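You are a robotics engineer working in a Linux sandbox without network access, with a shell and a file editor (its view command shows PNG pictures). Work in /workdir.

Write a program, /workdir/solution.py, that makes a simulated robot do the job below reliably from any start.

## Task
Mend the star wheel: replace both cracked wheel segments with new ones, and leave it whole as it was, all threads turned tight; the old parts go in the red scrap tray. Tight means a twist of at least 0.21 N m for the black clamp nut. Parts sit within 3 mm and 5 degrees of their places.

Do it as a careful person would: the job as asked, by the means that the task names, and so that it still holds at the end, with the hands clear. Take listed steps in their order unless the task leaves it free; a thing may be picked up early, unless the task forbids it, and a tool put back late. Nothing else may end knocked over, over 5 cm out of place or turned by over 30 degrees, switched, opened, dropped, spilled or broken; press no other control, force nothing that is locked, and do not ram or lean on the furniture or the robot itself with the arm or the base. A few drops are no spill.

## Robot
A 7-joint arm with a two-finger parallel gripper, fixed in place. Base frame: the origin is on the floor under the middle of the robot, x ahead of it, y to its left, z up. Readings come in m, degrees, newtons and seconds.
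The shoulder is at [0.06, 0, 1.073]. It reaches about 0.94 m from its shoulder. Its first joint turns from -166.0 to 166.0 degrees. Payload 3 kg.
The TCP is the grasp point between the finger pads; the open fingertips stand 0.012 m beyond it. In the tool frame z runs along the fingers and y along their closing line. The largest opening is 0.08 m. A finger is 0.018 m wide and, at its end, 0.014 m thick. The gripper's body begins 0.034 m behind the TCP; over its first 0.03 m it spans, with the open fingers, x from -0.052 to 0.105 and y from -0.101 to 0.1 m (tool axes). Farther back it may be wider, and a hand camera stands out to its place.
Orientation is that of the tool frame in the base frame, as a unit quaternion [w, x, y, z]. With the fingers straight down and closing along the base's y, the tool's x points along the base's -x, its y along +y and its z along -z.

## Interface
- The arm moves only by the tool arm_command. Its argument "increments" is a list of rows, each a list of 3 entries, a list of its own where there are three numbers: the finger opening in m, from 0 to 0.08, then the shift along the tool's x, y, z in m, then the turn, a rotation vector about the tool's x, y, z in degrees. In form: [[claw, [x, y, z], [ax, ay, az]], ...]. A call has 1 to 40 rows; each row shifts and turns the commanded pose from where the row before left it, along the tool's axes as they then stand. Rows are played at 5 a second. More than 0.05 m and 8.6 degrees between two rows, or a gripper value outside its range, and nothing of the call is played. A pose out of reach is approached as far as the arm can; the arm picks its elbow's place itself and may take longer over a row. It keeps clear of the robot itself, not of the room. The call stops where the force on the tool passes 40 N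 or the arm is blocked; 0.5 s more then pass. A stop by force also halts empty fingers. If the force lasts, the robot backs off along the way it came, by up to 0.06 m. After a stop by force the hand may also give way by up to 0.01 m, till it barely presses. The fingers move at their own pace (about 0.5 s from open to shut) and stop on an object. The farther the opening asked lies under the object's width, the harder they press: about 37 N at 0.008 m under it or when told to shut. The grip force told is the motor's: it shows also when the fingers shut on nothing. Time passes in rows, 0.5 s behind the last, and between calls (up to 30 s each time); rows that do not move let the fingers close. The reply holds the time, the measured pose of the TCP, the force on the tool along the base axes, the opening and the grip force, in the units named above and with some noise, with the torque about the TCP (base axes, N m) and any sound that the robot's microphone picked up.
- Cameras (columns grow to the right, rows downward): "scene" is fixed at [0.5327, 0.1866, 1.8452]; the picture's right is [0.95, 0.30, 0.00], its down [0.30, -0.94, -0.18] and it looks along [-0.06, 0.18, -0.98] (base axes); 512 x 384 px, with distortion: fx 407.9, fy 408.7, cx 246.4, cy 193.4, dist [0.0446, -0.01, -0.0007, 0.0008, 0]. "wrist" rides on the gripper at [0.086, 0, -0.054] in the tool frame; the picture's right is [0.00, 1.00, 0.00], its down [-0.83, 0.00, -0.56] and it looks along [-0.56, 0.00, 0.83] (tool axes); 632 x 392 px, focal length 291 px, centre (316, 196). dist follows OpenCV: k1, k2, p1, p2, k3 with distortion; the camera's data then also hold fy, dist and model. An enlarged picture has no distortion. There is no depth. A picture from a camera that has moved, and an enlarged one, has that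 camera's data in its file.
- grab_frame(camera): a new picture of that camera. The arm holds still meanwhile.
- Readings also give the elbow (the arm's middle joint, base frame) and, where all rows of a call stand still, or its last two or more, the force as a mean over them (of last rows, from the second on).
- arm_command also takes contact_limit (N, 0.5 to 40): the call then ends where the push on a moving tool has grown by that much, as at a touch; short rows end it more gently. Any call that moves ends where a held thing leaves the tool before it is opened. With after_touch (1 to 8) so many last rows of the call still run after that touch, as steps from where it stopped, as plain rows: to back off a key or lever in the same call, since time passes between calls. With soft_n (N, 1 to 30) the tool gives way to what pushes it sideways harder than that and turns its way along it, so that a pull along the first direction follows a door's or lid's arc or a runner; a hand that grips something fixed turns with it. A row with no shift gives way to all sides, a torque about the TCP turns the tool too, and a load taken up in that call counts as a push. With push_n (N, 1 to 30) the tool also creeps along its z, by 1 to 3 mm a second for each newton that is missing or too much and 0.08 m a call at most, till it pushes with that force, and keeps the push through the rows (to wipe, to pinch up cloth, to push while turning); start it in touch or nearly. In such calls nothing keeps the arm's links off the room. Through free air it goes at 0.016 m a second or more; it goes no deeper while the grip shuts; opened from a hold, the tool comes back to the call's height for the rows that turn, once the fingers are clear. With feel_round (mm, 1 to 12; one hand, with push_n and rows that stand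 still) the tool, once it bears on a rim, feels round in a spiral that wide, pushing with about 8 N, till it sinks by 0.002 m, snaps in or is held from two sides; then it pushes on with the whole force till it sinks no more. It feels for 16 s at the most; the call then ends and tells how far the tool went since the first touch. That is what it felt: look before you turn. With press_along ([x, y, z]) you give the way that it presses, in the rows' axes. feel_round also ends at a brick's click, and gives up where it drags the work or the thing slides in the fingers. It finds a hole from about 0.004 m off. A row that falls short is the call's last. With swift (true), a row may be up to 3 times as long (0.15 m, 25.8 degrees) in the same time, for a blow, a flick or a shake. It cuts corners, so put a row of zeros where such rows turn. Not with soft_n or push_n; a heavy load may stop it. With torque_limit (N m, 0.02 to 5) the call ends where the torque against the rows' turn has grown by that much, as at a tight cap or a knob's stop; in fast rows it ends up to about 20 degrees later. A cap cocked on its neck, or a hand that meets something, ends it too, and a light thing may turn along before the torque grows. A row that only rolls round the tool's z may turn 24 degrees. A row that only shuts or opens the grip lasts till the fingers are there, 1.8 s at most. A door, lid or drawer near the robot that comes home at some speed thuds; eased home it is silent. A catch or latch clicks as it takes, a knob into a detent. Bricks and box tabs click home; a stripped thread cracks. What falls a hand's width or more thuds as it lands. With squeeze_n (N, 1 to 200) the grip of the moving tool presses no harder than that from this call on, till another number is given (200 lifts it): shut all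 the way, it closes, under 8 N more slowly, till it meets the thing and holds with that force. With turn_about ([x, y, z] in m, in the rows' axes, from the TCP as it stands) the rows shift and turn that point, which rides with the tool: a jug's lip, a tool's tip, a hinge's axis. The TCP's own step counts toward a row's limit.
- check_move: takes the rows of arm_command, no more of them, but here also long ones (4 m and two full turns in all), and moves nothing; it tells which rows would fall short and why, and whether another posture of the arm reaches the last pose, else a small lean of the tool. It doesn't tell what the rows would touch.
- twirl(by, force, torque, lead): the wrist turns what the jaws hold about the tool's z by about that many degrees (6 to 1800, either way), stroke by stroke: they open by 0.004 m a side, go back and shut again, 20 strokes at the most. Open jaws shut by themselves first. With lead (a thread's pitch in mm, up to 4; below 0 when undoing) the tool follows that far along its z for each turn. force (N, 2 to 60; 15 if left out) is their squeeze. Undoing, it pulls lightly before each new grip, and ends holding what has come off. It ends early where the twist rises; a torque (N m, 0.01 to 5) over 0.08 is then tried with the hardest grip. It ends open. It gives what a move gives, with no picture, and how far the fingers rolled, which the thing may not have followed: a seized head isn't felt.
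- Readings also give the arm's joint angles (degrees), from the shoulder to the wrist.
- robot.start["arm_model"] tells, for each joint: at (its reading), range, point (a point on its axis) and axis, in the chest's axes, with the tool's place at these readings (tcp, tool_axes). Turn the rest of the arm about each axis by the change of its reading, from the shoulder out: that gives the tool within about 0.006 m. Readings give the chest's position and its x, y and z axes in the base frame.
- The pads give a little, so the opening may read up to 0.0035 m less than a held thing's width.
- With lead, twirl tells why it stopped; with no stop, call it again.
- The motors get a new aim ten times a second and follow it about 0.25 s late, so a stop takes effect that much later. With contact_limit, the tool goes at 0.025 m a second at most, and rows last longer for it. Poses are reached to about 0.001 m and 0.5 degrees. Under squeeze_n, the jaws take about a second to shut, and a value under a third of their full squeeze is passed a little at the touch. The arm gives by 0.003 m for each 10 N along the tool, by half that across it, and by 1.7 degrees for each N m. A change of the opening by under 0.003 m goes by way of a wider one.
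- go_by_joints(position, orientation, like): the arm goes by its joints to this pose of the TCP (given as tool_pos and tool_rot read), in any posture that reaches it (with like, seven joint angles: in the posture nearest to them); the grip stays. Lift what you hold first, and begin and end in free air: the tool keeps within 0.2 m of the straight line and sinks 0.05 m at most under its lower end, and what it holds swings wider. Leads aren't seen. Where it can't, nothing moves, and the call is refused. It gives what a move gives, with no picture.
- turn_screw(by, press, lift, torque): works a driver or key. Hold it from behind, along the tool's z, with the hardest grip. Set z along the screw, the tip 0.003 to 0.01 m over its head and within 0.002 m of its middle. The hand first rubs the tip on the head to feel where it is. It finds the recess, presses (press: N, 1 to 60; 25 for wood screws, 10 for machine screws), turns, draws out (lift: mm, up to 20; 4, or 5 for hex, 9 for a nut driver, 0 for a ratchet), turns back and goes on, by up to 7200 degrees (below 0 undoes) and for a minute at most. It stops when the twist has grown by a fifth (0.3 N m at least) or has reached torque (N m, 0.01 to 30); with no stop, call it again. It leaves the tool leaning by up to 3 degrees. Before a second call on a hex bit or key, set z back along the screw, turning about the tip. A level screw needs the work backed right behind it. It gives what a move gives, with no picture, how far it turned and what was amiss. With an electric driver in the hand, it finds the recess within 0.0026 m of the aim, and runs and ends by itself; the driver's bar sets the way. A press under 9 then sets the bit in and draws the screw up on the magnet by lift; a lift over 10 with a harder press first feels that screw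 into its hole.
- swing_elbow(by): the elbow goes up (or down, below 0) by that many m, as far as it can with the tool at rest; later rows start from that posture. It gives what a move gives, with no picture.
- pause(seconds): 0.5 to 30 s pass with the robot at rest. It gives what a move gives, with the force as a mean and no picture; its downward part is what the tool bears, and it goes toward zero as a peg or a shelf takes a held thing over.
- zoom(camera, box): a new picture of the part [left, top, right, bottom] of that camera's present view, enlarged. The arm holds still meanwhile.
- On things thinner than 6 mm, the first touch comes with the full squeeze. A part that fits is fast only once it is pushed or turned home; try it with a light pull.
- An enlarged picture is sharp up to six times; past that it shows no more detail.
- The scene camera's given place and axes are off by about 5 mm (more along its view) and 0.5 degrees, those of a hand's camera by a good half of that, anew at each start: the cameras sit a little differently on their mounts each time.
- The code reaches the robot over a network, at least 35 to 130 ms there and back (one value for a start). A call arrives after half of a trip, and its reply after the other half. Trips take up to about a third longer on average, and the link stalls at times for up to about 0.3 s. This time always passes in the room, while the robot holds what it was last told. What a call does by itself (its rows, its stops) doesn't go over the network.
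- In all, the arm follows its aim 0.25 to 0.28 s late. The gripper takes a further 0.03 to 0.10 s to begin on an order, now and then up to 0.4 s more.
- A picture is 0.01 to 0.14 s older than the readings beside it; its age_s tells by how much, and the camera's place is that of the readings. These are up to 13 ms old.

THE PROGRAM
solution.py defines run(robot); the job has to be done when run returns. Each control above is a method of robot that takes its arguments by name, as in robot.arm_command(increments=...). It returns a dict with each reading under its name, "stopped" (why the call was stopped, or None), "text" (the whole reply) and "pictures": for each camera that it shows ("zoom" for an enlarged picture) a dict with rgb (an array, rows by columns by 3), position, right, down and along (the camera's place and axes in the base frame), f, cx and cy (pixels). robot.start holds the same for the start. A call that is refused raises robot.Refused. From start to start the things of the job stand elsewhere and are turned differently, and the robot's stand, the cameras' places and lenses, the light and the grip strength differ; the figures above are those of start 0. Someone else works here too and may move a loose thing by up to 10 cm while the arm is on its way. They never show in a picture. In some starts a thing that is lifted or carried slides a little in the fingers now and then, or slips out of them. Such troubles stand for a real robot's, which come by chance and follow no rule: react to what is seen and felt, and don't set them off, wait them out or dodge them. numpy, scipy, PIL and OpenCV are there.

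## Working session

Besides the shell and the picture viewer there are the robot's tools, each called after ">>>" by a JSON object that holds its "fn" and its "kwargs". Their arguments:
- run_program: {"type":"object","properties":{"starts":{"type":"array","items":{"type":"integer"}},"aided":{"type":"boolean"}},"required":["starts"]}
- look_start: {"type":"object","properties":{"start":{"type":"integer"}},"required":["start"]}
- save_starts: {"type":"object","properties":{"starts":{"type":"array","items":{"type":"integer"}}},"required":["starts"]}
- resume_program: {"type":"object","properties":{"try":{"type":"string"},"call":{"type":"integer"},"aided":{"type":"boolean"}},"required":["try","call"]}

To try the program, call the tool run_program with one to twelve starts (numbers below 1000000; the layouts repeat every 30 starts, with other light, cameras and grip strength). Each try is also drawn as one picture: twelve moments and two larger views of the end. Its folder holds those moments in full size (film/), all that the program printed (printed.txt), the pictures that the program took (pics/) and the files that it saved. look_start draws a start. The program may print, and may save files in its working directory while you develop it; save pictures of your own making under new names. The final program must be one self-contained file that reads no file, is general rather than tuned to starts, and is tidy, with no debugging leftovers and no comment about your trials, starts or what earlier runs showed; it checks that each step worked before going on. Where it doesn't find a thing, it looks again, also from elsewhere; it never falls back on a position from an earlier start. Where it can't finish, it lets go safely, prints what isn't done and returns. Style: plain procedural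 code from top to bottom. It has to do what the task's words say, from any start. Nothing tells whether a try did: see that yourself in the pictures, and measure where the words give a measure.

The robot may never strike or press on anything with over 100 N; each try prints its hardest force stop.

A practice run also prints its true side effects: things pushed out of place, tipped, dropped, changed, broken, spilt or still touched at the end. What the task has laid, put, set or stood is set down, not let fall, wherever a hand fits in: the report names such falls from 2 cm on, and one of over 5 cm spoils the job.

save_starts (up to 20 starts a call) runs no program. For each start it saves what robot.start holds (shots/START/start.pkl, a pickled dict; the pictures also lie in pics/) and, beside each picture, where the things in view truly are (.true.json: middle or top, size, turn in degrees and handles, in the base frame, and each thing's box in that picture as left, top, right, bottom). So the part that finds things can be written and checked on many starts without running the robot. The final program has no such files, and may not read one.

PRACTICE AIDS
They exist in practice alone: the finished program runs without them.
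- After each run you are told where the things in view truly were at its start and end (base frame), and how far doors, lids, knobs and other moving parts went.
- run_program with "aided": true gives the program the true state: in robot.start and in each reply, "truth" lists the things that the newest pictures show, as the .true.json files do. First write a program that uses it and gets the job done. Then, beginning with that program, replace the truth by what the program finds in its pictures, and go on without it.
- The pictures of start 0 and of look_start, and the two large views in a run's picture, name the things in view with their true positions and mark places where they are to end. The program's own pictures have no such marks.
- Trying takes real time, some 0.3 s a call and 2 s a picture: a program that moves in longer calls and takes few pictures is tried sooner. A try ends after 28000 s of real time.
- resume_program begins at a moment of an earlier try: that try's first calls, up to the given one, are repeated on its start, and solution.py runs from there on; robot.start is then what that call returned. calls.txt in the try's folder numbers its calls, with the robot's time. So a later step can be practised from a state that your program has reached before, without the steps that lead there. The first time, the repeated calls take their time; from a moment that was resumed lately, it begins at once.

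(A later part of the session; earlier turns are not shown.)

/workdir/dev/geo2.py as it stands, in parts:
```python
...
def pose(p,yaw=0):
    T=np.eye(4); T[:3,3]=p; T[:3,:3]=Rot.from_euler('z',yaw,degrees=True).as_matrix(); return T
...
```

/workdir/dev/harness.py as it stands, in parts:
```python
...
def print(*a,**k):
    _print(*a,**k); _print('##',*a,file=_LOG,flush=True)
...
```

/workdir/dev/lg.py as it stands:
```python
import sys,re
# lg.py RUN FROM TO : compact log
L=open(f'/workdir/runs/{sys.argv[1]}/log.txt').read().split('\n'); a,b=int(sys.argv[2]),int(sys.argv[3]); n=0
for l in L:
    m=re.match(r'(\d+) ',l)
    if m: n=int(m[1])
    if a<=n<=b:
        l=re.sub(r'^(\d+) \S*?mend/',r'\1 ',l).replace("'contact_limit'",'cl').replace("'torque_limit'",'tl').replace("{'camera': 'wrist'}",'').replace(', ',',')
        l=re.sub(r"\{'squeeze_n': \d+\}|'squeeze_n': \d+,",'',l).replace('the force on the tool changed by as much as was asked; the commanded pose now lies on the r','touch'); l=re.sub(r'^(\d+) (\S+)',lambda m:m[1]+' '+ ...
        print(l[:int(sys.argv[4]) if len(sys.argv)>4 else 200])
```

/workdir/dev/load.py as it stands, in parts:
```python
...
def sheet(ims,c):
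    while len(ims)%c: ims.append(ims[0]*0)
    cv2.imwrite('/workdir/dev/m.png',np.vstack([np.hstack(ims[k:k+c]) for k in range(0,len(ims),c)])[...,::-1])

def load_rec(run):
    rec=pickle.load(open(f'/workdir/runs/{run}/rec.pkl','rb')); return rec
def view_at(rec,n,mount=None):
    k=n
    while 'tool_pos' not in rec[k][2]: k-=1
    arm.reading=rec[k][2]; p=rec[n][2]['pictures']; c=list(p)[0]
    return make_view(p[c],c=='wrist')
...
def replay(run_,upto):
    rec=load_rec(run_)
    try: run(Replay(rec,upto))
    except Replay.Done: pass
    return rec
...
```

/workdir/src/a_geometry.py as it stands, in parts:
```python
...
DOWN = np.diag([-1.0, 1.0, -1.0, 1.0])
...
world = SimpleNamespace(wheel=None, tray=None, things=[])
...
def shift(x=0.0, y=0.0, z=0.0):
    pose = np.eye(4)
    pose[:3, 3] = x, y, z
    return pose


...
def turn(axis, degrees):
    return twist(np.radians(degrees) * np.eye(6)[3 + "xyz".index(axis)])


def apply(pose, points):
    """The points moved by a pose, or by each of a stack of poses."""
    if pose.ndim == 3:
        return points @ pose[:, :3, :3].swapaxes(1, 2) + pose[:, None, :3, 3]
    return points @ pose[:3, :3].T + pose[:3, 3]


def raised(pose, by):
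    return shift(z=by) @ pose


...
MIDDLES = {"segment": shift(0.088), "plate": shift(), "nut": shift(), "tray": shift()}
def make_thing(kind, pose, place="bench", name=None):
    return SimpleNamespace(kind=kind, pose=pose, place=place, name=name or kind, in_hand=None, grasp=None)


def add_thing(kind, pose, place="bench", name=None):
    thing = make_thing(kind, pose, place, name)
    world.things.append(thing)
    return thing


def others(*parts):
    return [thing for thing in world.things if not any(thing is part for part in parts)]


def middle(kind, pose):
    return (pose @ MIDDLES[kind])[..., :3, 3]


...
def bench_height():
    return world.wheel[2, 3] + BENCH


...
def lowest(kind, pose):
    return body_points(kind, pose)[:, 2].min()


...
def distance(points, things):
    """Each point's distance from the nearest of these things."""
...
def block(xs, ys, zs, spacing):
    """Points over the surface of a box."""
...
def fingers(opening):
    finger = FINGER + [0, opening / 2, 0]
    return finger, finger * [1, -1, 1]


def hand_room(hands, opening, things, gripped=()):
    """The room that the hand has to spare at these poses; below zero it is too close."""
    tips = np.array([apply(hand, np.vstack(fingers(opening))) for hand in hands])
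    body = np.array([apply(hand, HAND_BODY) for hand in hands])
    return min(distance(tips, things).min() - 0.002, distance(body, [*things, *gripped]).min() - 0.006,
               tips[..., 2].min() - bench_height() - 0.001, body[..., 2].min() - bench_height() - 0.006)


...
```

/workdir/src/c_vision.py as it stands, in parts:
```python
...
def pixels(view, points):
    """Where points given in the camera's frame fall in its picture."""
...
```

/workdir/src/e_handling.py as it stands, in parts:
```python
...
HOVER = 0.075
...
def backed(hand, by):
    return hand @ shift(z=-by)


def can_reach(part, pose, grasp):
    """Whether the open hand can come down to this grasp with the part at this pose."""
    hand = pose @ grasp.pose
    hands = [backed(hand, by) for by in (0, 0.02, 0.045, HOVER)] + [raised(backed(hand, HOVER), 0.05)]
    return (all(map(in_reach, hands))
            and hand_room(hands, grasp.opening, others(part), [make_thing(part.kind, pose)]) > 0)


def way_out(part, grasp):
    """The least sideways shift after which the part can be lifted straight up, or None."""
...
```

```bash
cd /workdir; for d in runs/0*; do [ -f $d/log.txt ] || continue; if ! grep -q DROP $d/log.txt; then n=$(grep -c "held thing left" $d/log.txt); t=$(grep -E "^[0-9]+ " $d/log.txt | tail -1 | cut -d' ' -f1); echo -n "$(basename $d):$t:$n "; fi; done | fold -w 200; echo; for d in runs/0*; do [ -f $d/log.txt ] || continue; if ! grep -q DROP $d/log.txt; then grep -A1 "held thing left" $d/log.txt | sed -E "s/\{[^}]*\}//; s/F \[[^]]*\]//; s/the commanded pose.*//" | cut -c1-200 | sed "s/^/$(basename $d) /"; fi; done; cat dev/load.py
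```

```text
007_start0::0 008_start0::0 009_start0::0 009_start11::0 009_start2::0 009_start9::0 010_start0::0 010_start11::0 010_start2::0 010_start9::0 011_start11::0 012_start11::0 012_start2::0 012_start9:198
:0 013_start9:150:0 014_start9:145:0 015_start9:69:0 016_start12:34:0 016_start14:34:0 016_start17:32:0 016_start2:34:0 016_start22:34:0 016_start24:32:0 016_start27:34:0 016_start28:34:0 016_start7:3
2:0 016_start9:34:0 017_start24:234:0 017_start7:81:0 017_start9:912:0 018_start1:78:0 018_start24:190:0 018_start7:176:1 018_start9:237:0 019_start1:110:0 020_start0:41:0 020_start10:41:0 020_start2:
41:0 020_start3:39:0 020_start4:41:0 020_start5:41:0 020_start6:41:0 020_start8:39:0 021_start0:287:1 021_start10:480:0 021_start2:534:0 021_start3:747:0 021_start4:507:0 021_start5:511:0 021_start6:4
72:0 021_start8:487:0 022_start13:446:0 022_start15:420:2 022_start16:451:0 022_start4:495:0 023_start13:594:0 023_start15:601:0 023_start16:583:0 023_start18:500:0 023_start20:565:0 023_start4:577:0 
026_start39:799:1 026_start48:627:0 026_start49:566:0 026_start55:613:0 026_start56:572:0 026_start59:576:0 027_start30:592:0 027_start31:582:0 027_start32:614:0 027_start33:589:0 027_start34:581:0 02
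7_start35:607:0 027_start36:580:0 027_start37:596:0 027_start38:566:0 027_start40:584:0 027_start41:594:0 027_start42:613:0 028_start31:685:0 029_start31:815:0 030_start31:785:0 031_start38:768:0 032_
start13:895:0 032_start29:810:0 032_start8:822:0 033_start8:745:0 034_start8:223:0 035_start16:852:1 035_start38:843:2 
018_start7 152 mend/bring/park/carry_over/travel 16  t 400.1 [0.3918, 0.5072, 0.8877]  T -0.01 w 0.0002 26 ['stopped in row 8: the held thing left the tool; 
018_start7 ## The plate slipped out.
021_start0 281 mend/bring/put_in_tray/carry_over/travel 34  t 604.1 [0.7144, 0.3007, 0.9136]  T -0.02 w 0.0002 26 ['heard: thud', 'stopped in row 26: the held thing left the tool; 
021_start0 ## The cracked segment slipped out.
022_start15 374 mend/scrap/bring/pick_up/move 7  t 686.8 [0.7483, 0.2716, 0.7943]  T 0.0 w 0.0 30 ['stopped in row 7: the held thing left the tool; 
022_start15 ## The cracked segment slipped out.
022_start15 --
022_start15 414 mend/scrap/bring/put_in_tray/carry_over/travel 20  t 747.6 [0.7088, 0.238, 0.8176]  T 0.01 w 0.0 29 ['stopped in row 7: the held thing left the tool; 
022_start15 ## The cracked segment slipped out.
026_start39 437 mend/bring/<lambda>/fill_slots/fit_segment/bring/recover/move 3  t 819.9 [0.3634, 0.5305, 0.8237]  T -0.02 w 0.0 18 ['stopped in row 3: the held thing left the tool; 
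026_start39 438 mend/bring/<lambda>/fill_slots/fit_segment/bring/recover/grip 1  t 821.1 [0.3633, 0.5305, 0.8223]  T -0.01 w 0.0801 0 
035_start16 353 mend/bring/put_plate_on/put_in_place/carry_over/travel 39  t 636.5 [0.0598, 0.7137, 0.886]  T -0.01 w 0.0001 30 ['stopped in row 9: the held thing left the tool; 
035_start16 ## The plate slipped out.
035_start38 234 mend/scrap/bring/put_in_tray/carry_over/travel 29  t 465.2 [0.5136, 0.1998, 0.8679]  T 0.0 w 0.0 20 ['stopped in row 18: the held thing left the tool; 
035_start38 ## The cracked segment slipped out.
035_start38 --
035_start38 292 mend/scrap/bring/pick_up/lift/move 7  t 579.7 [0.0188, 0.5981, 0.7933]  T -0.03 w 0.0 22 ['stopped in row 7: the held thing left the tool; 
035_start38 ## The cracked segment slipped out.
import sys,pickle,json,time,glob
import numpy as np
exec(''.join(open(f).read() for f in sorted(glob.glob('/workdir/src/[a-z]_*.py'))))
np.set_printoptions(precision=3,suppress=True,linewidth=200)
def dbg(*a): print('#',*a,end=' ')
def yawof(T): return np.degrees(np.arctan2(T[1,0],T[0,0]))
def load_survey(s,run='016'):
    d=pickle.load(open(f'/workdir/runs/{run}_start{s}/survey.pkl','rb')); rec=pickle.load(open(f'/workdir/runs/{run}_start{s}/rec.pkl','rb'))
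    world.wheel=d['W']; arm.mount=d['mount']; world.things=[]; arm.held=None
    add_thing('stand',world.wheel,place='fixed')
    for a in SLOT_ANGLES: add_thing('segment',slot_pose(a),place='wheel')
    add_thing('plate',plate_seat(),place='wheel')
    for a in STUD_ANGLES: add_thing('nut',nut_seat(a),place='wheel')
    tr={}
    for _,_,r in rec:
        for t in r.get('truth',[]):
            if 'centre' in t: tr[t['name'],tuple(t['centre'])]=t
    return [SimpleNamespace(**v) for v in d['cal']],{k:SimpleNamespace(**v) for k,v in d['sweep']},list(tr.values())
def V(run,tag):
    out=[]
    for t,v in pickle.load(open(f'/workdir/runs/{run}/views.pkl','rb')):
        if t==tag:
            arm.reading=v; k=list(v['pictures'])[0]; out.append(make_view(v['pictures'][k],True))
    return out
def overlay(view,kind,pose,things=(),S=3,span=6,size=(640,480),box=None):
    tc=inv(eye(view))@pose; free=uncovered(view,things)
    P,m,n,c=find_edges(kind,view,tc,free,span)
    im=(view.rgb/255)**0.7*255*(0.75+0.25*free[...,None]); im=cv2.resize(im,None,fx=S,fy=S,interpolation=cv2.INTER_CUBIC).clip(0,255).astype(np.uint8)
    q=(pixels(view,apply(tc,P))+0.5)*S
    for a,b in zip(q,(m+0.5)*S):
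        cv2.circle(im,tuple(a.astype(int).tolist()),1,(255,255,0),-1); cv2.circle(im,tuple(b.astype(int).tolist()),1,(255,0,255),-1)
    if box is None:
        q=(project(view,body_points(kind,pose)))*S; lo=np.maximum(q.min(0)-30,0).astype(int); hi=(q.max(0)+30).astype(int)
    else: lo,hi=np.array(box[:2])*S,np.array(box[2:])*S
    im=im[lo[1]:hi[1],lo[0]:hi[0]]; k=min(size[0]/im.shape[1],size[1]/im.shape[0]); im=cv2.resize(im,None,fx=k,fy=k,interpolation=cv2.INTER_AREA)
    out=np.zeros((size[1],size[0],3),np.uint8); out[:im.shape[0],:im.shape[1]]=im[:size[1],:size[0]]; return out
def sheet(ims,c):
    while len(ims)%c: ims.append(ims[0]*0)
    cv2.imwrite('/workdir/dev/m.png',np.vstack([np.hstack(ims[k:k+c]) for k in range(0,len(ims),c)])[...,::-1])

def load_rec(run):
    rec=pickle.load(open(f'/workdir/runs/{run}/rec.pkl','rb')); return rec
def view_at(rec,n,mount=None):
    k=n
    while 'tool_pos' not in rec[k][2]: k-=1
    arm.reading=rec[k][2]; p=rec[n][2]['pictures']; c=list(p)[0]
    return make_view(p[c],c=='wrist')
class Replay:
    class Refused(Exception): pass
    class Done(BaseException): pass
    def __init__(s,rec,upto): s.rec=rec; s.n=0; s.upto=upto; s.start=rec[0][2]
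    def __getattr__(s,name):
        def call(**kw):
            s.n+=1
            if s.n>s.upto: raise Replay.Done()
            assert s.rec[s.n][0]==name,(s.n,name,s.rec[s.n][0]); return s.rec[s.n][2]
        return call
def replay(run_,upto):
    rec=load_rec(run_)
    try: run(Replay(rec,upto))
    except Replay.Done: pass
    return rec
def truth_at(rec,n):
    return [(t['name'],t.get('centre') or t.get('top'),t.get('yaw_deg',t.get('turn')),t.get('size')) for t in rec[n][2].get('truth',[])]

def true_pose(t):
    n=t['name']; c=t['centre']; y=t['yaw']
    if 'segment' in n: return shift(c[0],c[1],c[2]-0.008)@turn('z',y+90)@shift(-0.085)
    if 'plate' in n: return shift(c[0],c[1],c[2]-0.028)@turn('z',y+90)
    if 'nut' in n: return shift(c[0],c[1],c[2]-0.01)@turn('z',y+90)
    if 'tray' in n: return shift(c[0],c[1],0.74)@turn('z',y+90)
    if 'leaflet' in n: return shift(c[0],c[1],0.74)@turn('z',y+90)@shift(-0.0965)
def layout(s,stripped=True):
    tr={}
    for f in glob.glob(f'/workdir/shots/{s}/pics/*.true.json'):
        d=json.load(open(f)); d=d if isinstance(d,list) else d.get('things',d)
        for t in d:
            if 'centre' in t: tr[t['name'],tuple(t['centre'])]=t
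    tr=list(tr.values()); P=true_pose([t for t in tr if 'plate' in t['name']][0])
    world.wheel=raised(P,-0.016); world.things=[]; arm.held=None
    add_thing('stand',world.wheel,'fixed')
    segs={a:add_thing('segment',slot_pose(a),'wheel') for a in ((0,270) if stripped else SLOT_ANGLES)}
    world.tray=add_thing('tray',world.wheel@shift(0,-0.3,BENCH))
    try: LF=json.load(open('/workdir/dev/leaflets.json'))
    except FileNotFoundError: LF={}
    if str(s) in LF: add_thing('leaflet',true_pose(LF[str(s)]))
    return [add_thing('segment',true_pose(t),name='new segment') for t in tr if t['name'].startswith('blue') and t['centre'][2]<0.76]
```

```bash
cd /workdir && n=$(grep -B1 "DROP" runs/036_start19/log.txt | grep -E "^[0-9]+ " | tail -1 | cut -d' ' -f1); python3 dev/lg.py 036_start19 $((n-3)) 292 210 | grep -v "look_round" ; echo; grep -E "^# (locate|refine)|^##" runs/036_start12/log.txt | tail -32 | cut -c1-130
```

```text
261 bring/pick_up/unscrew 4  t 544.2 [0.3141,0.4387,0.8527] F [0.4,0.2,-10.8] T -0.02 w 0.029 35 
262 pick_up/unscrew/grip_anew 8  t 548.7 [0.3143,0.4399,0.8521] F [-0.6,-0.1,0.3] T -0.02 w 0.0293 22 
263 bring/pick_up/unscrew 4  t 550.8 [0.3142,0.4397,0.8568] F [0.4,-0.1,-0.5] T 0.01 w 0.0291 35 
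264 pick_up/unscrew/move 9 {cl: 8} t 553.2 [0.314,0.4395,0.9017] F [-0.5,-0.6,-0.1] T 0.04 w 0.0291 35 
## DROP nut [0.315 0.439 0.903]
265 park/carry_over/travel 5  t 556.1 [0.3139,0.4398,0.904] F [0.0,-0.4,-0.4] T -0.02 w 0.0 7 
## The nut slipped out.
266 bring/recover/move 3  t 557.3 [0.3138,0.4401,0.9626] F [-0.2,-0.4,0.8] T 0.04 w 0.0 7 
267 bring/recover/grip 1  t 558.5 [0.3139,0.4402,0.9629] F [0.4,-0.1,-0.4] T 0.0 w 0.0798 0 
# refine nut 0.08 10 [0.0078 0.     0.0014]
# locate nut 5 [0.9939] [0.3148 0.4396 0.8339] [0. 0. 1.]
278 unscrew/reach_nut/grip 1  t 584.4 [0.2876,0.453,0.9598] F [-0.5,0.7,1.0] T -0.03 w 0.0397 0 
279 unscrew/reach_nut/travel 21  t 589.2 [0.3151,0.4395,0.9114] F [0.0,-1.0,0.2] T 0.01 w 0.0397 0 
280 unscrew/reach_nut/move 1  t 590.0 [0.3154,0.4393,0.8766] F [0.0,-0.4,-0.1] T -0.01 w 0.0397 0 
281 reach_nut/settle/move 1  t 590.7 [0.3142,0.4386,0.8764] F [1.0,0.2,0.5] T 0.0 w 0.0397 0 
282 reach_nut/settle/move 1  t 591.5 [0.315,0.4403,0.8765] F [0.2,0.2,0.2] T -0.02 w 0.0397 0 
283 reach_nut/settle/move 1  t 592.3 [0.3148,0.4388,0.8768] F [-0.6,-0.5,-0.3] T -0.01 w 0.0397 0 
284 reach_nut/settle/move 1  t 593.0 [0.3142,0.4397,0.8766] F [0.0,-0.1,0.4] T 0.03 w 0.0397 0 
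285 reach_nut/settle/move 1  t 593.8 [0.3143,0.4394,0.8767] F [0.3,-0.3,0.1] T 0.01 w 0.0397 0 
286 unscrew/reach_nut/move 5 {cl: 6} t 595.4 [0.3149,0.4399,0.8517] F [0.2,0.3,-1.4] T -0.02 w 0.0397 0 
287 pick_up/unscrew/grip_anew 5  t 597.9 [0.3145,0.4398,0.8516] F [-0.5,-1.5,-0.6] T -0.06 w 0.0288 22 
288 bring/pick_up/unscrew 4  t 599.2 [0.3134,0.4394,0.8529] F [-0.2,0.6,0.7] T -0.05 w 0.0287 35 ['stops so far: 1,the hardest at 40 N','stopped in row 4: the force on the tool passed its limit at 40 N (the rea
## Stopped because a nut did not come off. Not done: take off the nuts and the plate; put the cracked segments in the tray; fit the new segments and the plate; put the nuts back and tighten them; check the resu
289 stand_down/grip 1  t 600.2 [0.3135,0.4393,0.853] F [0.1,0.6,0.6] T 0.01 w 0.0386 0 ['stops so far: 1,the hardest at 40 N']
290 stand_down/move 8 {cl: 10} t 603.9 [0.3128,0.4395,0.933] F [0.1,0.3,0.1] T -0.01 w 0.0386 0 ['stops so far: 1,the hardest at 40 N']


# refine nut 0.88 15 [-0.0006  0.0154 -0.5171]
# refine nut 0.22 14 [-0.026  -0.0087 -0.6076]
# refine nut 1.0 26 [ 0.0011  0.0066 -0.2743]
# refine nut 0.0 0 [0. 0. 0.]
# locate nut 5 [-0.2703  0.1915] [0.1933 0.089  0.7908] [ 0.678   0.196  -0.7085]
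# refine nut 1.0 25 [0.0046 0.0074 0.0159]
# refine nut 0.3 15 [-0.0061 -0.0039  0.2245]
# refine nut 0.12 3 [-0.005   0.0075 -0.0001]
# refine nut 0.1 4 [ 0.0034 -0.0092  0.0009]
# refine nut 0.12 6 [ 0.0099  0.0007 -0.0424]
# refine nut 0.29 20 [-0.0232 -0.0103 -0.4525]
# refine nut 1.0 26 [ 0.0037  0.0042 -0.2963]
# refine nut 0.65 24 [ 0.0002 -0.0141  0.6885]
# refine nut 0.0 0 [0. 0. 0.]
# locate nut 5 [-0.2902  0.1599] [0.1725 0.0714 0.7508] [0. 0. 1.]
# refine nut 0.3 15 [ 0.0015 -0.0072  0.    ]
# refine nut 0.32 16 [-0.0034  0.006  -0.    ]
# refine nut 0.28 17 [-0.0052 -0.0048 -0.032 ]
# refine nut 0.1 4 [ 0.0034 -0.0092  0.0009]
# refine nut 0.12 6 [ 0.0099  0.0007 -0.0424]
# refine nut 0.24 12 [-0.0012  0.0117 -0.0004]
# refine nut 0.24 12 [-0.0283 -0.0185  0.    ]
# refine nut 0.28 17 [-0.0052 -0.0048 -0.032 ]
# refine nut 0.1 4 [ 0.0034 -0.0092  0.0009]
# refine nut 0.24 12 [-0.0082 -0.0035 -0.    ]
# refine nut 0.12 6 [ 0.0099  0.0007 -0.0424]
# refine nut 1.0 30 [ 0.0016  0.0049 -0.0122]
# refine nut 0.28 22 [-0.0216 -0.0157  0.7691]
# refine nut 0.14 10 [-0.0011  0.0085 -0.0139]
# refine nut 0.0 0 [0. 0. 0.]
# locate nut 5 [-0.2586  0.2632] [0.1854 0.157  0.7642] [ 0.6416  0.0005 -0.767 ]
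## Stopped because the nut was not found again. Not done: take off the nuts and the plate; put the cracked segments in the tray; f
```

```bash
cd /workdir && cat > /tmp/t.py <<'EOF'
exec(open('/workdir/dev/load.py').read())
ims=[]
for run in ('036_start22','036_start9'):
    rec=load_rec(run); ns=[n for n,r in enumerate(rec) if r[0]=='grab_frame'][-5:]
    for n in ns[:5:2]: ims.append(np.asarray(rec[n][2]['pictures']['wrist']['rgb'],np.uint8))
    print(run,[(t['name'],t.get('centre'),t.get('tilt')) for t in rec[ns[2]][2]['truth'] if t.get('tilt')])
rec=load_rec('036_start12'); ns=[n for n,r in enumerate(rec) if r[0]=='grab_frame' and n>120]
seen=[]
for n in ns:
    v=view_at(rec,n); q=pixels(v,apply(inv(v.fixed),np.array([0.711,0.308,0.75])))
    if 0<q[0]<632 and 0<q[1]<392: seen.append((n,q.round())); 
print(seen)
for n,q in seen[:3]:
    im=np.array(rec[n][2]['pictures']['wrist']['rgb'],np.uint8); cv2.circle(im,tuple(q.astype(int).tolist()),22,(255,255,0),1); ims.append(im)
sheet(ims,3)
EOF
python3 /tmp/t.py; grep "^# locate" runs/036_start22/log.txt | tail -1;  grep "^# locate" runs/036_start9/log.txt | tail -1; grep "^# locate" runs/036_start12/log.txt
```

```text
036_start22 [('blue wheel segment', [0.369, 0.532, 0.781], 60), ('cracked wheel segment', [0.713, 0.216, 0.752], 180)]
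036_start9 [('black clamp nut', [0.581, 0.266, 0.75], 180)]
[(145, array([62., 74.])), (147, array([201., 262.])), (149, array([382., 281.])), (151, array([382., 281.])), (153, array([201., 264.])), (155, array([61., 75.])), (161, array([363., 249.])), (167, array([156., 254.])), (169, array([68.,  1.])), (175, array([ 55., 186.])), (177, array([267., 310.])), (179, array([480., 268.])), (181, array([325., 254.])), (183, array([478., 268.])), (185, array([267., 311.])), (187, array([ 56., 186.])), (193, array([456.,  69.])), (195, array([478., 269.])), (197, array([267., 312.])), (199, array([ 55., 185.])), (211, array([ 54., 187.])), (213, array([268., 311.])), (215, array([479., 269.])), (223, array([484., 264.])), (225, array([275., 310.])), (227, array([ 66., 195.]))]
# locate new segment 5 [0.8893] [0.3734 0.5286 0.7727] [-0.7166  0.514   0.4714]
# locate nut 5 [-0.0228  0.6622] [0.6758 0.2329 0.7519] [-0.6992  0.7115  0.0696]
# locate nut 5 [0.1997] [0.2646 0.2309 0.8296] [ 0.5701  0.0187 -0.8214]
# locate nut 5 [0.2183] [0.308  0.222  0.8565] [ 0.5442  0.0122 -0.8388]
# locate nut 5 [-0.2972  0.    ] [0.4024 0.3631 0.8281] [ 0.4428 -0.8686  0.2225]
# locate nut 5 [-0.3033  0.174 ] [0.1646 0.0664 0.7457] [0. 0. 1.]
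# locate nut 5 [-0.2703  0.1915] [0.1933 0.089  0.7908] [ 0.678   0.196  -0.7085]
# locate nut 5 [-0.2902  0.1599] [0.1725 0.0714 0.7508] [0. 0. 1.]
# locate nut 5 [-0.2586  0.2632] [0.1854 0.157  0.7642] [ 0.6416  0.0005 -0.767 ]
```

View /workdir/dev/m.png

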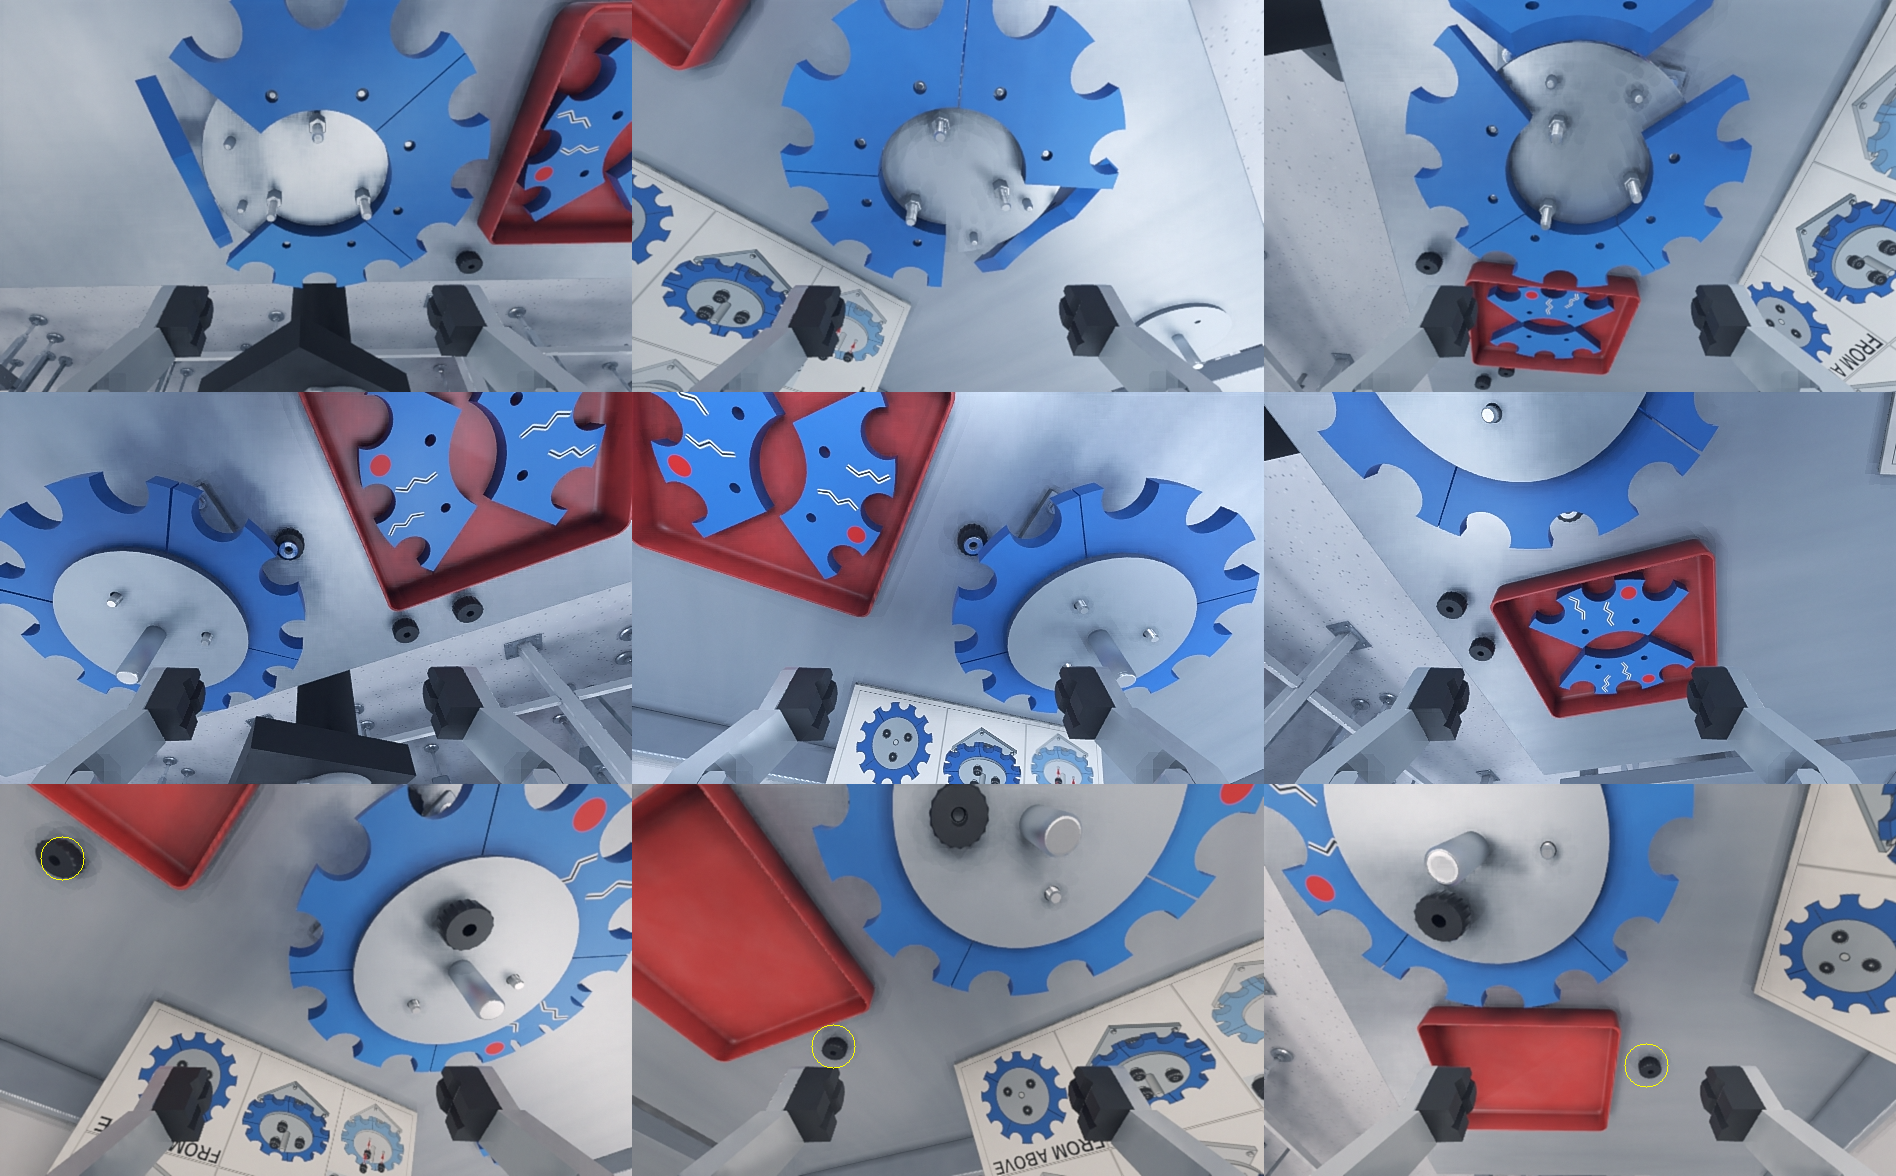

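```bash
cd /workdir && tail -5 runs/036_start22/log.txt | cut -c1-160; cat > /tmp/t.py <<'EOF'
import re
src=open('/workdir/dev/load.py').read()
exec(src)
def dbg(*a): pass
exec(open('/workdir/dev/drops.py').read())
rec=load_rec('036_start22')
n=max(k for k,r in enumerate(rec) if r[0]=='grab_frame')
replay('036_start22',n)
pickle.dump((world.wheel,[{k:v for k,v in vars(t).items() if k in('kind','pose','place','name')} for t in world.things]),open('/tmp/st22.pkl','wb'))
for t in world.things: print(t.name,t.place,middle(t.kind,t.pose) if t.kind in MIDDLES else '')
EOF
time python3 /tmp/t.py | tail -16
```

```text
# refine segment 0.91 465 [0.0001 0.0001 0.0004]
# refine segment 0.85 477 [0.0004 0.     0.0019]
## Stopped because the hand can't get at the new segment. Not done: fit the new segments and the plate; put the nuts back and tighten them; check the result.
568 stand_down/grip 1 {'squeeze_n': 25} t 1158.0 [0.4401, 0.4822, 0.9595] F [-0.1, 0.7, -0.4] T -0.01 w 0.0797 0 
569 stand_down/move 8 {'squeeze_n': 25, 'contact_limit': 10} t 1161.8 [0.4406, 0.4815, 1.0392] F [-0.3, -0.6, 0.5] T 0.01 w 0.0797 0 
DROP new segment [0.367 0.539 0.858]
The new segment slipped out.
Stopped because the hand can't get at the new segment. Not done: fit the new segments and the plate; put the nuts back and tighten them; check the result.
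stand fixed 
segment wheel [0.526 0.525 0.802]
cracked segment tray [0.715 0.212 0.744]
cracked segment tray [0.64  0.286 0.744]
segment wheel [0.525 0.401 0.802]
nut bench [0.748 0.091 0.74 ]
nut bench [0.484 0.208 0.74 ]
nut bench [0.759 0.017 0.74 ]
leaflet bench 
tray bench [0.677 0.249 0.74 ]
new segment wheel [0.401 0.401 0.802]
new segment askew [0.373 0.529 0.773]
plate bench [0.062 0.781 0.74 ]
real	2m6.159s
user	2m0.427s
sys	0m6.132s
```

```bash
cd /workdir && cat > /tmp/t2.py <<'EOF'
exec(open('/workdir/dev/load.py').read())
W,ths=pickle.load(open('/tmp/st22.pkl','rb')); world.wheel=W; world.things=[]
for t in ths: add_thing(t['kind'],t['pose'],t['place'],t['name'])
world.tray=[t for t in world.things if t.kind=='tray'][0]
part=[t for t in world.things if t.place=='askew'][0]
print('lowest',lowest('segment',part.pose)-bench_height())
me=[make_thing('segment',part.pose)]
for tooth in (15,-15):
    frame=part.pose@turn('z',tooth)@shift(0.120,0,0.012)
    print('tooth',tooth,frame[2,3]-bench_height(),frame[:3,1])
    head=np.degrees(np.arctan2(-frame[0,1],frame[1,1]))
    for flip in (0,180):
        for lean in range(-45,46,15):
            o=shift(*frame[:3,3])@turn('z',head+flip)@DOWN@turn('y',lean)
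            rise=max(0,bench_height()+0.002-apply(o,np.vstack(fingers(0.042)))[:,2].min())
            hand=raised(o,rise)
            fine=block((-0.009,0.009),(0,0.014),(-0.02,0.012),0.002)
            def d(w,h=hand): return [distance(apply(h,(fine+[0,w/2,0])*[1,s,1]),me).min()*1000 for s in (1,-1)]
            g=SimpleNamespace(pose=inv(part.pose)@hand,width=0.03,leeway=0.007,opening=0.042,plain=False)
            hands=[backed(hand,b) for b in (0,0.02,0.045,HOVER)]
            print(flip,lean,'rise %.1f'%(rise*1000),'open',np.round(d(0.042),1),'shut',np.round(d(0.022),1),'reach',all(map(in_reach,hands)),'room %.1f'%(1000*hand_room(hands,0.042,others(part),me)),can_reach(part,part.pose,g) and way_out(part,g) is not None)
EOF
python3 /tmp/t2.py
```

```text
lowest -0.003253230226346826
tooth 15 0.013546269174594672 [-0.466 -0.856  0.225]
0 -45 rise 3.3 open [-1.9 -8. ] shut [-7.6 -7.9] reach True room -33.0 False
0 -30 rise 3.3 open [-1.2 -7.9] shut [-7.8 -8. ] reach True room -14.0 False
0 -15 rise 2.4 open [-1.7 -6.1] shut [-7.8 -8. ] reach True room -14.0 False
0 0 rise 0.5 open [-0.3 -4.1] shut [-5.2 -7.2] reach True room -13.5 False
0 15 rise 2.4 open [ 1.  -2.5] shut [-4.5 -6.7] reach True room -8.9 False
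0 30 rise 3.3 open [ 1.6 -2.2] shut [-4.5 -6.7] reach True room 1.0 True
0 45 rise 3.3 open [ 1.6 -1.8] shut [-4.6 -7.3] reach True room 1.0 True
180 -45 rise 3.3 open [-1.8  1.6] shut [-7.3 -4.6] reach True room -33.0 False
180 -30 rise 3.3 open [-2.2  1.6] shut [-6.7 -4.5] reach True room -2.5 False
180 -15 rise 2.4 open [-2.5  1. ] shut [-6.7 -4.5] reach True room -8.0 False
180 0 rise 0.5 open [-4.1 -0.3] shut [-7.2 -5.2] reach True room -13.5 False
180 15 rise 2.4 open [-6.1 -1.7] shut [-8.  -7.8] reach True room -14.0 False
180 30 rise 3.3 open [-7.9 -1.2] shut [-8.  -7.8] reach True room -14.0 False
180 45 rise 3.3 open [-8.  -1.9] shut [-7.9 -7.6] reach True room -13.9 False
tooth -15 0.013753519960589045 [-0.663 -0.712 -0.231]
0 -45 rise 3.1 open [-7.9 -1.8] shut [-7.9 -7.5] reach True room -33.0 False
0 -30 rise 3.1 open [-7.9 -0.9] shut [-8.  -7.6] reach True room -14.0 False
0 -15 rise 2.2 open [-6.1 -1.4] shut [-8.  -7.7] reach True room -14.0 False
0 0 rise 0.2 open [-4.1  0. ] shut [-7.3 -5.2] reach True room -13.4 False
0 15 rise 2.2 open [-2.5  1.2] shut [-6.7 -4.7] reach True room -4.9 False
0 30 rise 3.1 open [-2.3  1.7] shut [-6.7 -4.5] reach True room 1.0 True
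0 45 rise 3.1 open [-1.8  1.4] shut [-7.3 -4.5] reach True room 1.0 True
180 -45 rise 3.1 open [ 1.4 -1.8] shut [-4.5 -7.3] reach False room -33.0 False
180 -30 rise 3.1 open [ 1.7 -2.3] shut [-4.5 -6.7] reach False room -2.5 False
180 -15 rise 2.2 open [ 1.2 -2.5] shut [-4.7 -6.7] reach False room -8.2 False
180 0 rise 0.2 open [ 0.  -4.1] shut [-5.2 -7.3] reach False room -13.4 False
180 15 rise 2.2 open [-1.4 -6.1] shut [-7.7 -8. ] reach False room -14.0 False
180 30 rise 3.1 open [-0.9 -7.9] shut [-7.6 -8. ] reach False room -14.0 False
180 45 rise 3.1 open [-1.8 -7.9] shut [-7.5 -7.9] reach False room -13.9 False
```

```bash
cd /workdir && cat > /tmp/t2.py <<'EOF'
exec(open('/workdir/dev/load.py').read())
W,ths=pickle.load(open('/tmp/st22.pkl','rb')); world.wheel=W; world.things=[]
for t in ths: add_thing(t['kind'],t['pose'],t['place'],t['name'])
world.tray=[t for t in world.things if t.kind=='tray'][0]
part=[t for t in world.things if t.place=='askew'][0]
P0=part.pose
fine=block((-0.009,0.009),(0,0.014),(-0.02,0.012),0.002)
for extra in (0,15):
  pv=P0@shift(0.128); part.pose=pv@turn('y',extra)@inv(pv)@P0
  part.pose=raised(part.pose,bench_height()-lowest('segment',part.pose)); me=[make_thing('segment',part.pose)]
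  print('lean',np.degrees(np.arccos(part.pose[2,2])))
  for tooth in (15,):
    frame=part.pose@turn('z',tooth)@shift(0.120,0,0.008)
    head=np.degrees(np.arctan2(-frame[0,1],frame[1,1]))
    for dh in (-10,0,10):
        for lean in (25,35,45):
          out=[]
          for back in (0.002,0.005,0.008,0.011):
            hand=backed(shift(*frame[:3,3])@turn('z',head+dh)@DOWN@turn('y',lean),back)
            rise=max(0,bench_height()+0.002-apply(hand,np.vstack(fingers(0.042)))[:,2].min()); hand=raised(hand,rise)
            def d(w,h=hand): return [distance(apply(h,(fine+[0,w/2,0])*[1,s,1]),me).min()*1000 for s in (1,-1)]
            g=SimpleNamespace(pose=inv(part.pose)@hand,width=0.03,leeway=0.007,opening=0.042,plain=False)
            out.append('%.0f: %4.1f %4.1f %d'%(back*1000,min(d(0.042)),max(d(0.022)),can_reach(part,part.pose,g)))
          print(dh,lean,' | '.join(out))
EOF
python3 /tmp/t2.py
```

```text
lean 61.874515862566085
-10 25 2: -5.8 -4.3 0 | 5: -5.5 -4.3 1 | 8: -5.5 -4.2 1 | 11: -5.7 -4.3 1
-10 35 2: -4.7 -4.4 1 | 5: -4.2 -4.3 1 | 8: -4.5 -4.2 1 | 11: -4.2 -4.2 1
-10 45 2: -3.6 -4.1 1 | 5: -3.4 -4.2 1 | 8: -3.2 -4.3 1 | 11: -3.5 -4.2 1
0 25 2: -3.0 -4.2 0 | 5: -3.1 -4.2 1 | 8: -3.2 -4.0 1 | 11: -2.9 -4.0 1
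0 35 2: -2.3 -4.0 1 | 5: -2.4 -4.3 1 | 8: -2.1 -4.1 1 | 11: -2.3 -3.8 1
0 45 2: -1.4 -4.1 1 | 5: -1.4 -4.2 1 | 8: -1.3 -4.0 1 | 11: -1.5 -4.0 1
10 25 2: -0.7 -4.4 0 | 5: -1.0 -4.3 0 | 8: -1.2 -4.3 0 | 11: -1.0 -4.3 1
10 35 2: -0.1 -4.2 0 | 5: -0.1 -4.0 1 | 8:  0.0 -4.3 1 | 11: -0.3 -3.9 1
10 45 2:  0.0 -4.0 1 | 5:  0.6 -4.2 1 | 8:  0.2 -4.1 1 | 11:  0.4 -4.1 1
lean 76.87441975958995
-10 25 2: -7.9 -4.3 0 | 5: -8.0 -4.4 0 | 8: -7.9 -4.1 0 | 11: -8.0 -4.3 0
-10 35 2: -7.2 -4.4 0 | 5: -6.8 -4.4 0 | 8: -6.9 -4.1 0 | 11: -7.0 -4.3 0
-10 45 2: -5.9 -4.5 0 | 5: -5.3 -4.4 0 | 8: -5.7 -4.2 0 | 11: -5.4 -4.3 1
0 25 2: -6.0 -4.4 0 | 5: -6.1 -4.4 0 | 8: -5.9 -4.2 0 | 11: -6.3 -4.5 0
0 35 2: -5.2 -4.0 0 | 5: -4.8 -4.1 0 | 8: -4.5 -4.4 1 | 11: -5.0 -3.9 1
0 45 2: -4.1 -4.3 1 | 5: -3.5 -4.2 1 | 8: -3.7 -4.3 1 | 11: -3.7 -4.1 1
10 25 2: -3.8 -5.6 0 | 5: -4.0 -5.5 0 | 8: -3.4 -5.3 0 | 11: -4.0 -5.4 0
10 35 2: -3.3 -4.2 0 | 5: -2.9 -4.1 0 | 8: -2.4 -4.3 0 | 11: -2.9 -4.1 0
10 45 2: -2.5 -4.4 0 | 5: -2.0 -4.1 0 | 8: -1.8 -4.4 1 | 11: -2.2 -3.9 1
```

```bash
cd /workdir && cat > /tmp/t2.py <<'EOF'
exec(open('/workdir/dev/load.py').read())
W,ths=pickle.load(open('/tmp/st22.pkl','rb')); world.wheel=W; world.things=[]
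for t in ths: add_thing(t['kind'],t['pose'],t['place'],t['name'])
world.tray=[t for t in world.things if t.kind=='tray'][0]
part=[t for t in world.things if t.place=='askew'][0]
P0=part.pose
fine=block((-0.009,0.009),(0,0.014),(-0.02,0.012),0.002)
pad=block((-0.009,0.009),(0,0),(-0.006,0.012),0.002)
for extra in (-15,0,15):
  pv=P0@shift(0.128); part.pose=pv@turn('y',extra)@inv(pv)@P0
  part.pose=raised(part.pose,bench_height()-lowest('segment',part.pose)); me=[make_thing('segment',part.pose)]
  print('lean',np.degrees(np.arccos(part.pose[2,2])))
  for tooth in (15,):
    frame=part.pose@turn('z',tooth)@shift(0.120,0,0.008)
    head=np.degrees(np.arctan2(-frame[0,1],frame[1,1]))
    for dh in (0,8,):
        for lean in (30,45):
          out=[]
          for back in (0.000,0.004,0.007,0.010,0.013):
            hand=shift(*frame[:3,3])@turn('z',head+dh)@shift(back)@DOWN@turn('y',lean)
            rise=max(0,bench_height()+0.002-apply(hand,np.vstack(fingers(0.042)))[:,2].min()); hand=raised(hand,rise)
            def d(w,h=hand): return [distance(apply(h,(fine+[0,w/2,0])*[1,s,1]),me).min()*1000 for s in (1,-1)]
            bite=[(distance(apply(hand,pad+[0,s*0.012,0]),me)<0).mean() for s in (1,-1)]
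            g=SimpleNamespace(pose=inv(part.pose)@hand,width=0.03,leeway=0.007,opening=0.042,plain=False)
            out.append('%.0f: %4.1f %.2f %d'%(back*1000,min(d(0.042)),min(bite),can_reach(part,part.pose,g)))
          print(dh,lean,' | '.join(out),hand[:3,2])
EOF
python3 /tmp/t2.py
```

```text
lean 46.87464409591737
0 30 0: -1.0 0.73 1 | 4:  1.5 0.66 1 | 7:  1.9 0.55 1 | 10:  2.2 0.39 1 | 13:  2.2 0.27 1 [ 0.452 -0.214 -0.866]
0 45 0: -0.2 0.73 1 | 4:  1.8 0.67 1 | 7:  2.0 0.58 1 | 10:  2.0 0.45 1 | 13:  2.0 0.29 1 [ 0.639 -0.303 -0.707]
8 30 0:  1.0 0.70 1 | 4:  2.2 0.62 1 | 7:  2.2 0.47 1 | 10:  2.2 0.32 1 | 13:  2.3 0.21 1 [ 0.477 -0.149 -0.866]
8 45 0:  1.7 0.73 1 | 4:  2.5 0.66 1 | 7:  2.4 0.52 1 | 10:  2.2 0.33 1 | 13:  2.4 0.23 1 [ 0.675 -0.211 -0.707]
lean 61.874515862566085
0 30 0: -3.5 0.68 1 | 4: -1.1 0.65 1 | 7:  0.7 0.55 1 | 10:  1.7 0.40 1 | 13:  1.9 0.26 1 [ 0.439 -0.239 -0.866]
0 45 0: -2.5 0.70 1 | 4: -0.5 0.68 1 | 7:  0.9 0.57 1 | 10:  1.8 0.42 1 | 13:  2.0 0.29 1 [ 0.621 -0.338 -0.707]
8 30 0: -1.2 0.66 0 | 4:  0.8 0.61 0 | 7:  1.7 0.47 1 | 10:  1.7 0.33 1 | 13:  1.9 0.21 1 [ 0.468 -0.176 -0.866]
8 45 0: -0.7 0.65 1 | 4:  0.9 0.64 1 | 7:  1.9 0.50 1 | 10:  2.0 0.36 1 | 13:  2.0 0.23 1 [ 0.662 -0.248 -0.707]
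lean 76.87441975958995
0 30 0: -6.5 0.66 0 | 4: -4.2 0.67 0 | 7: -2.5 0.55 0 | 10: -0.9 0.41 1 | 13:  1.0 0.26 1 [ 0.423 -0.267 -0.866]
0 45 0: -5.1 0.69 1 | 4: -2.8 0.69 1 | 7: -1.5 0.59 1 | 10: -0.2 0.43 1 | 13:  1.2 0.29 1 [ 0.598 -0.378 -0.707]
8 30 0: -4.5 0.64 0 | 4: -2.6 0.64 0 | 7: -1.0 0.53 0 | 10:  0.7 0.34 0 | 13:  2.3 0.17 0 [ 0.456 -0.206 -0.866]
8 45 0: -3.8 0.65 0 | 4: -1.6 0.65 1 | 7: -0.3 0.54 1 | 10:  1.0 0.36 1 | 13:  2.2 0.21 1 [ 0.645 -0.291 -0.707]
```

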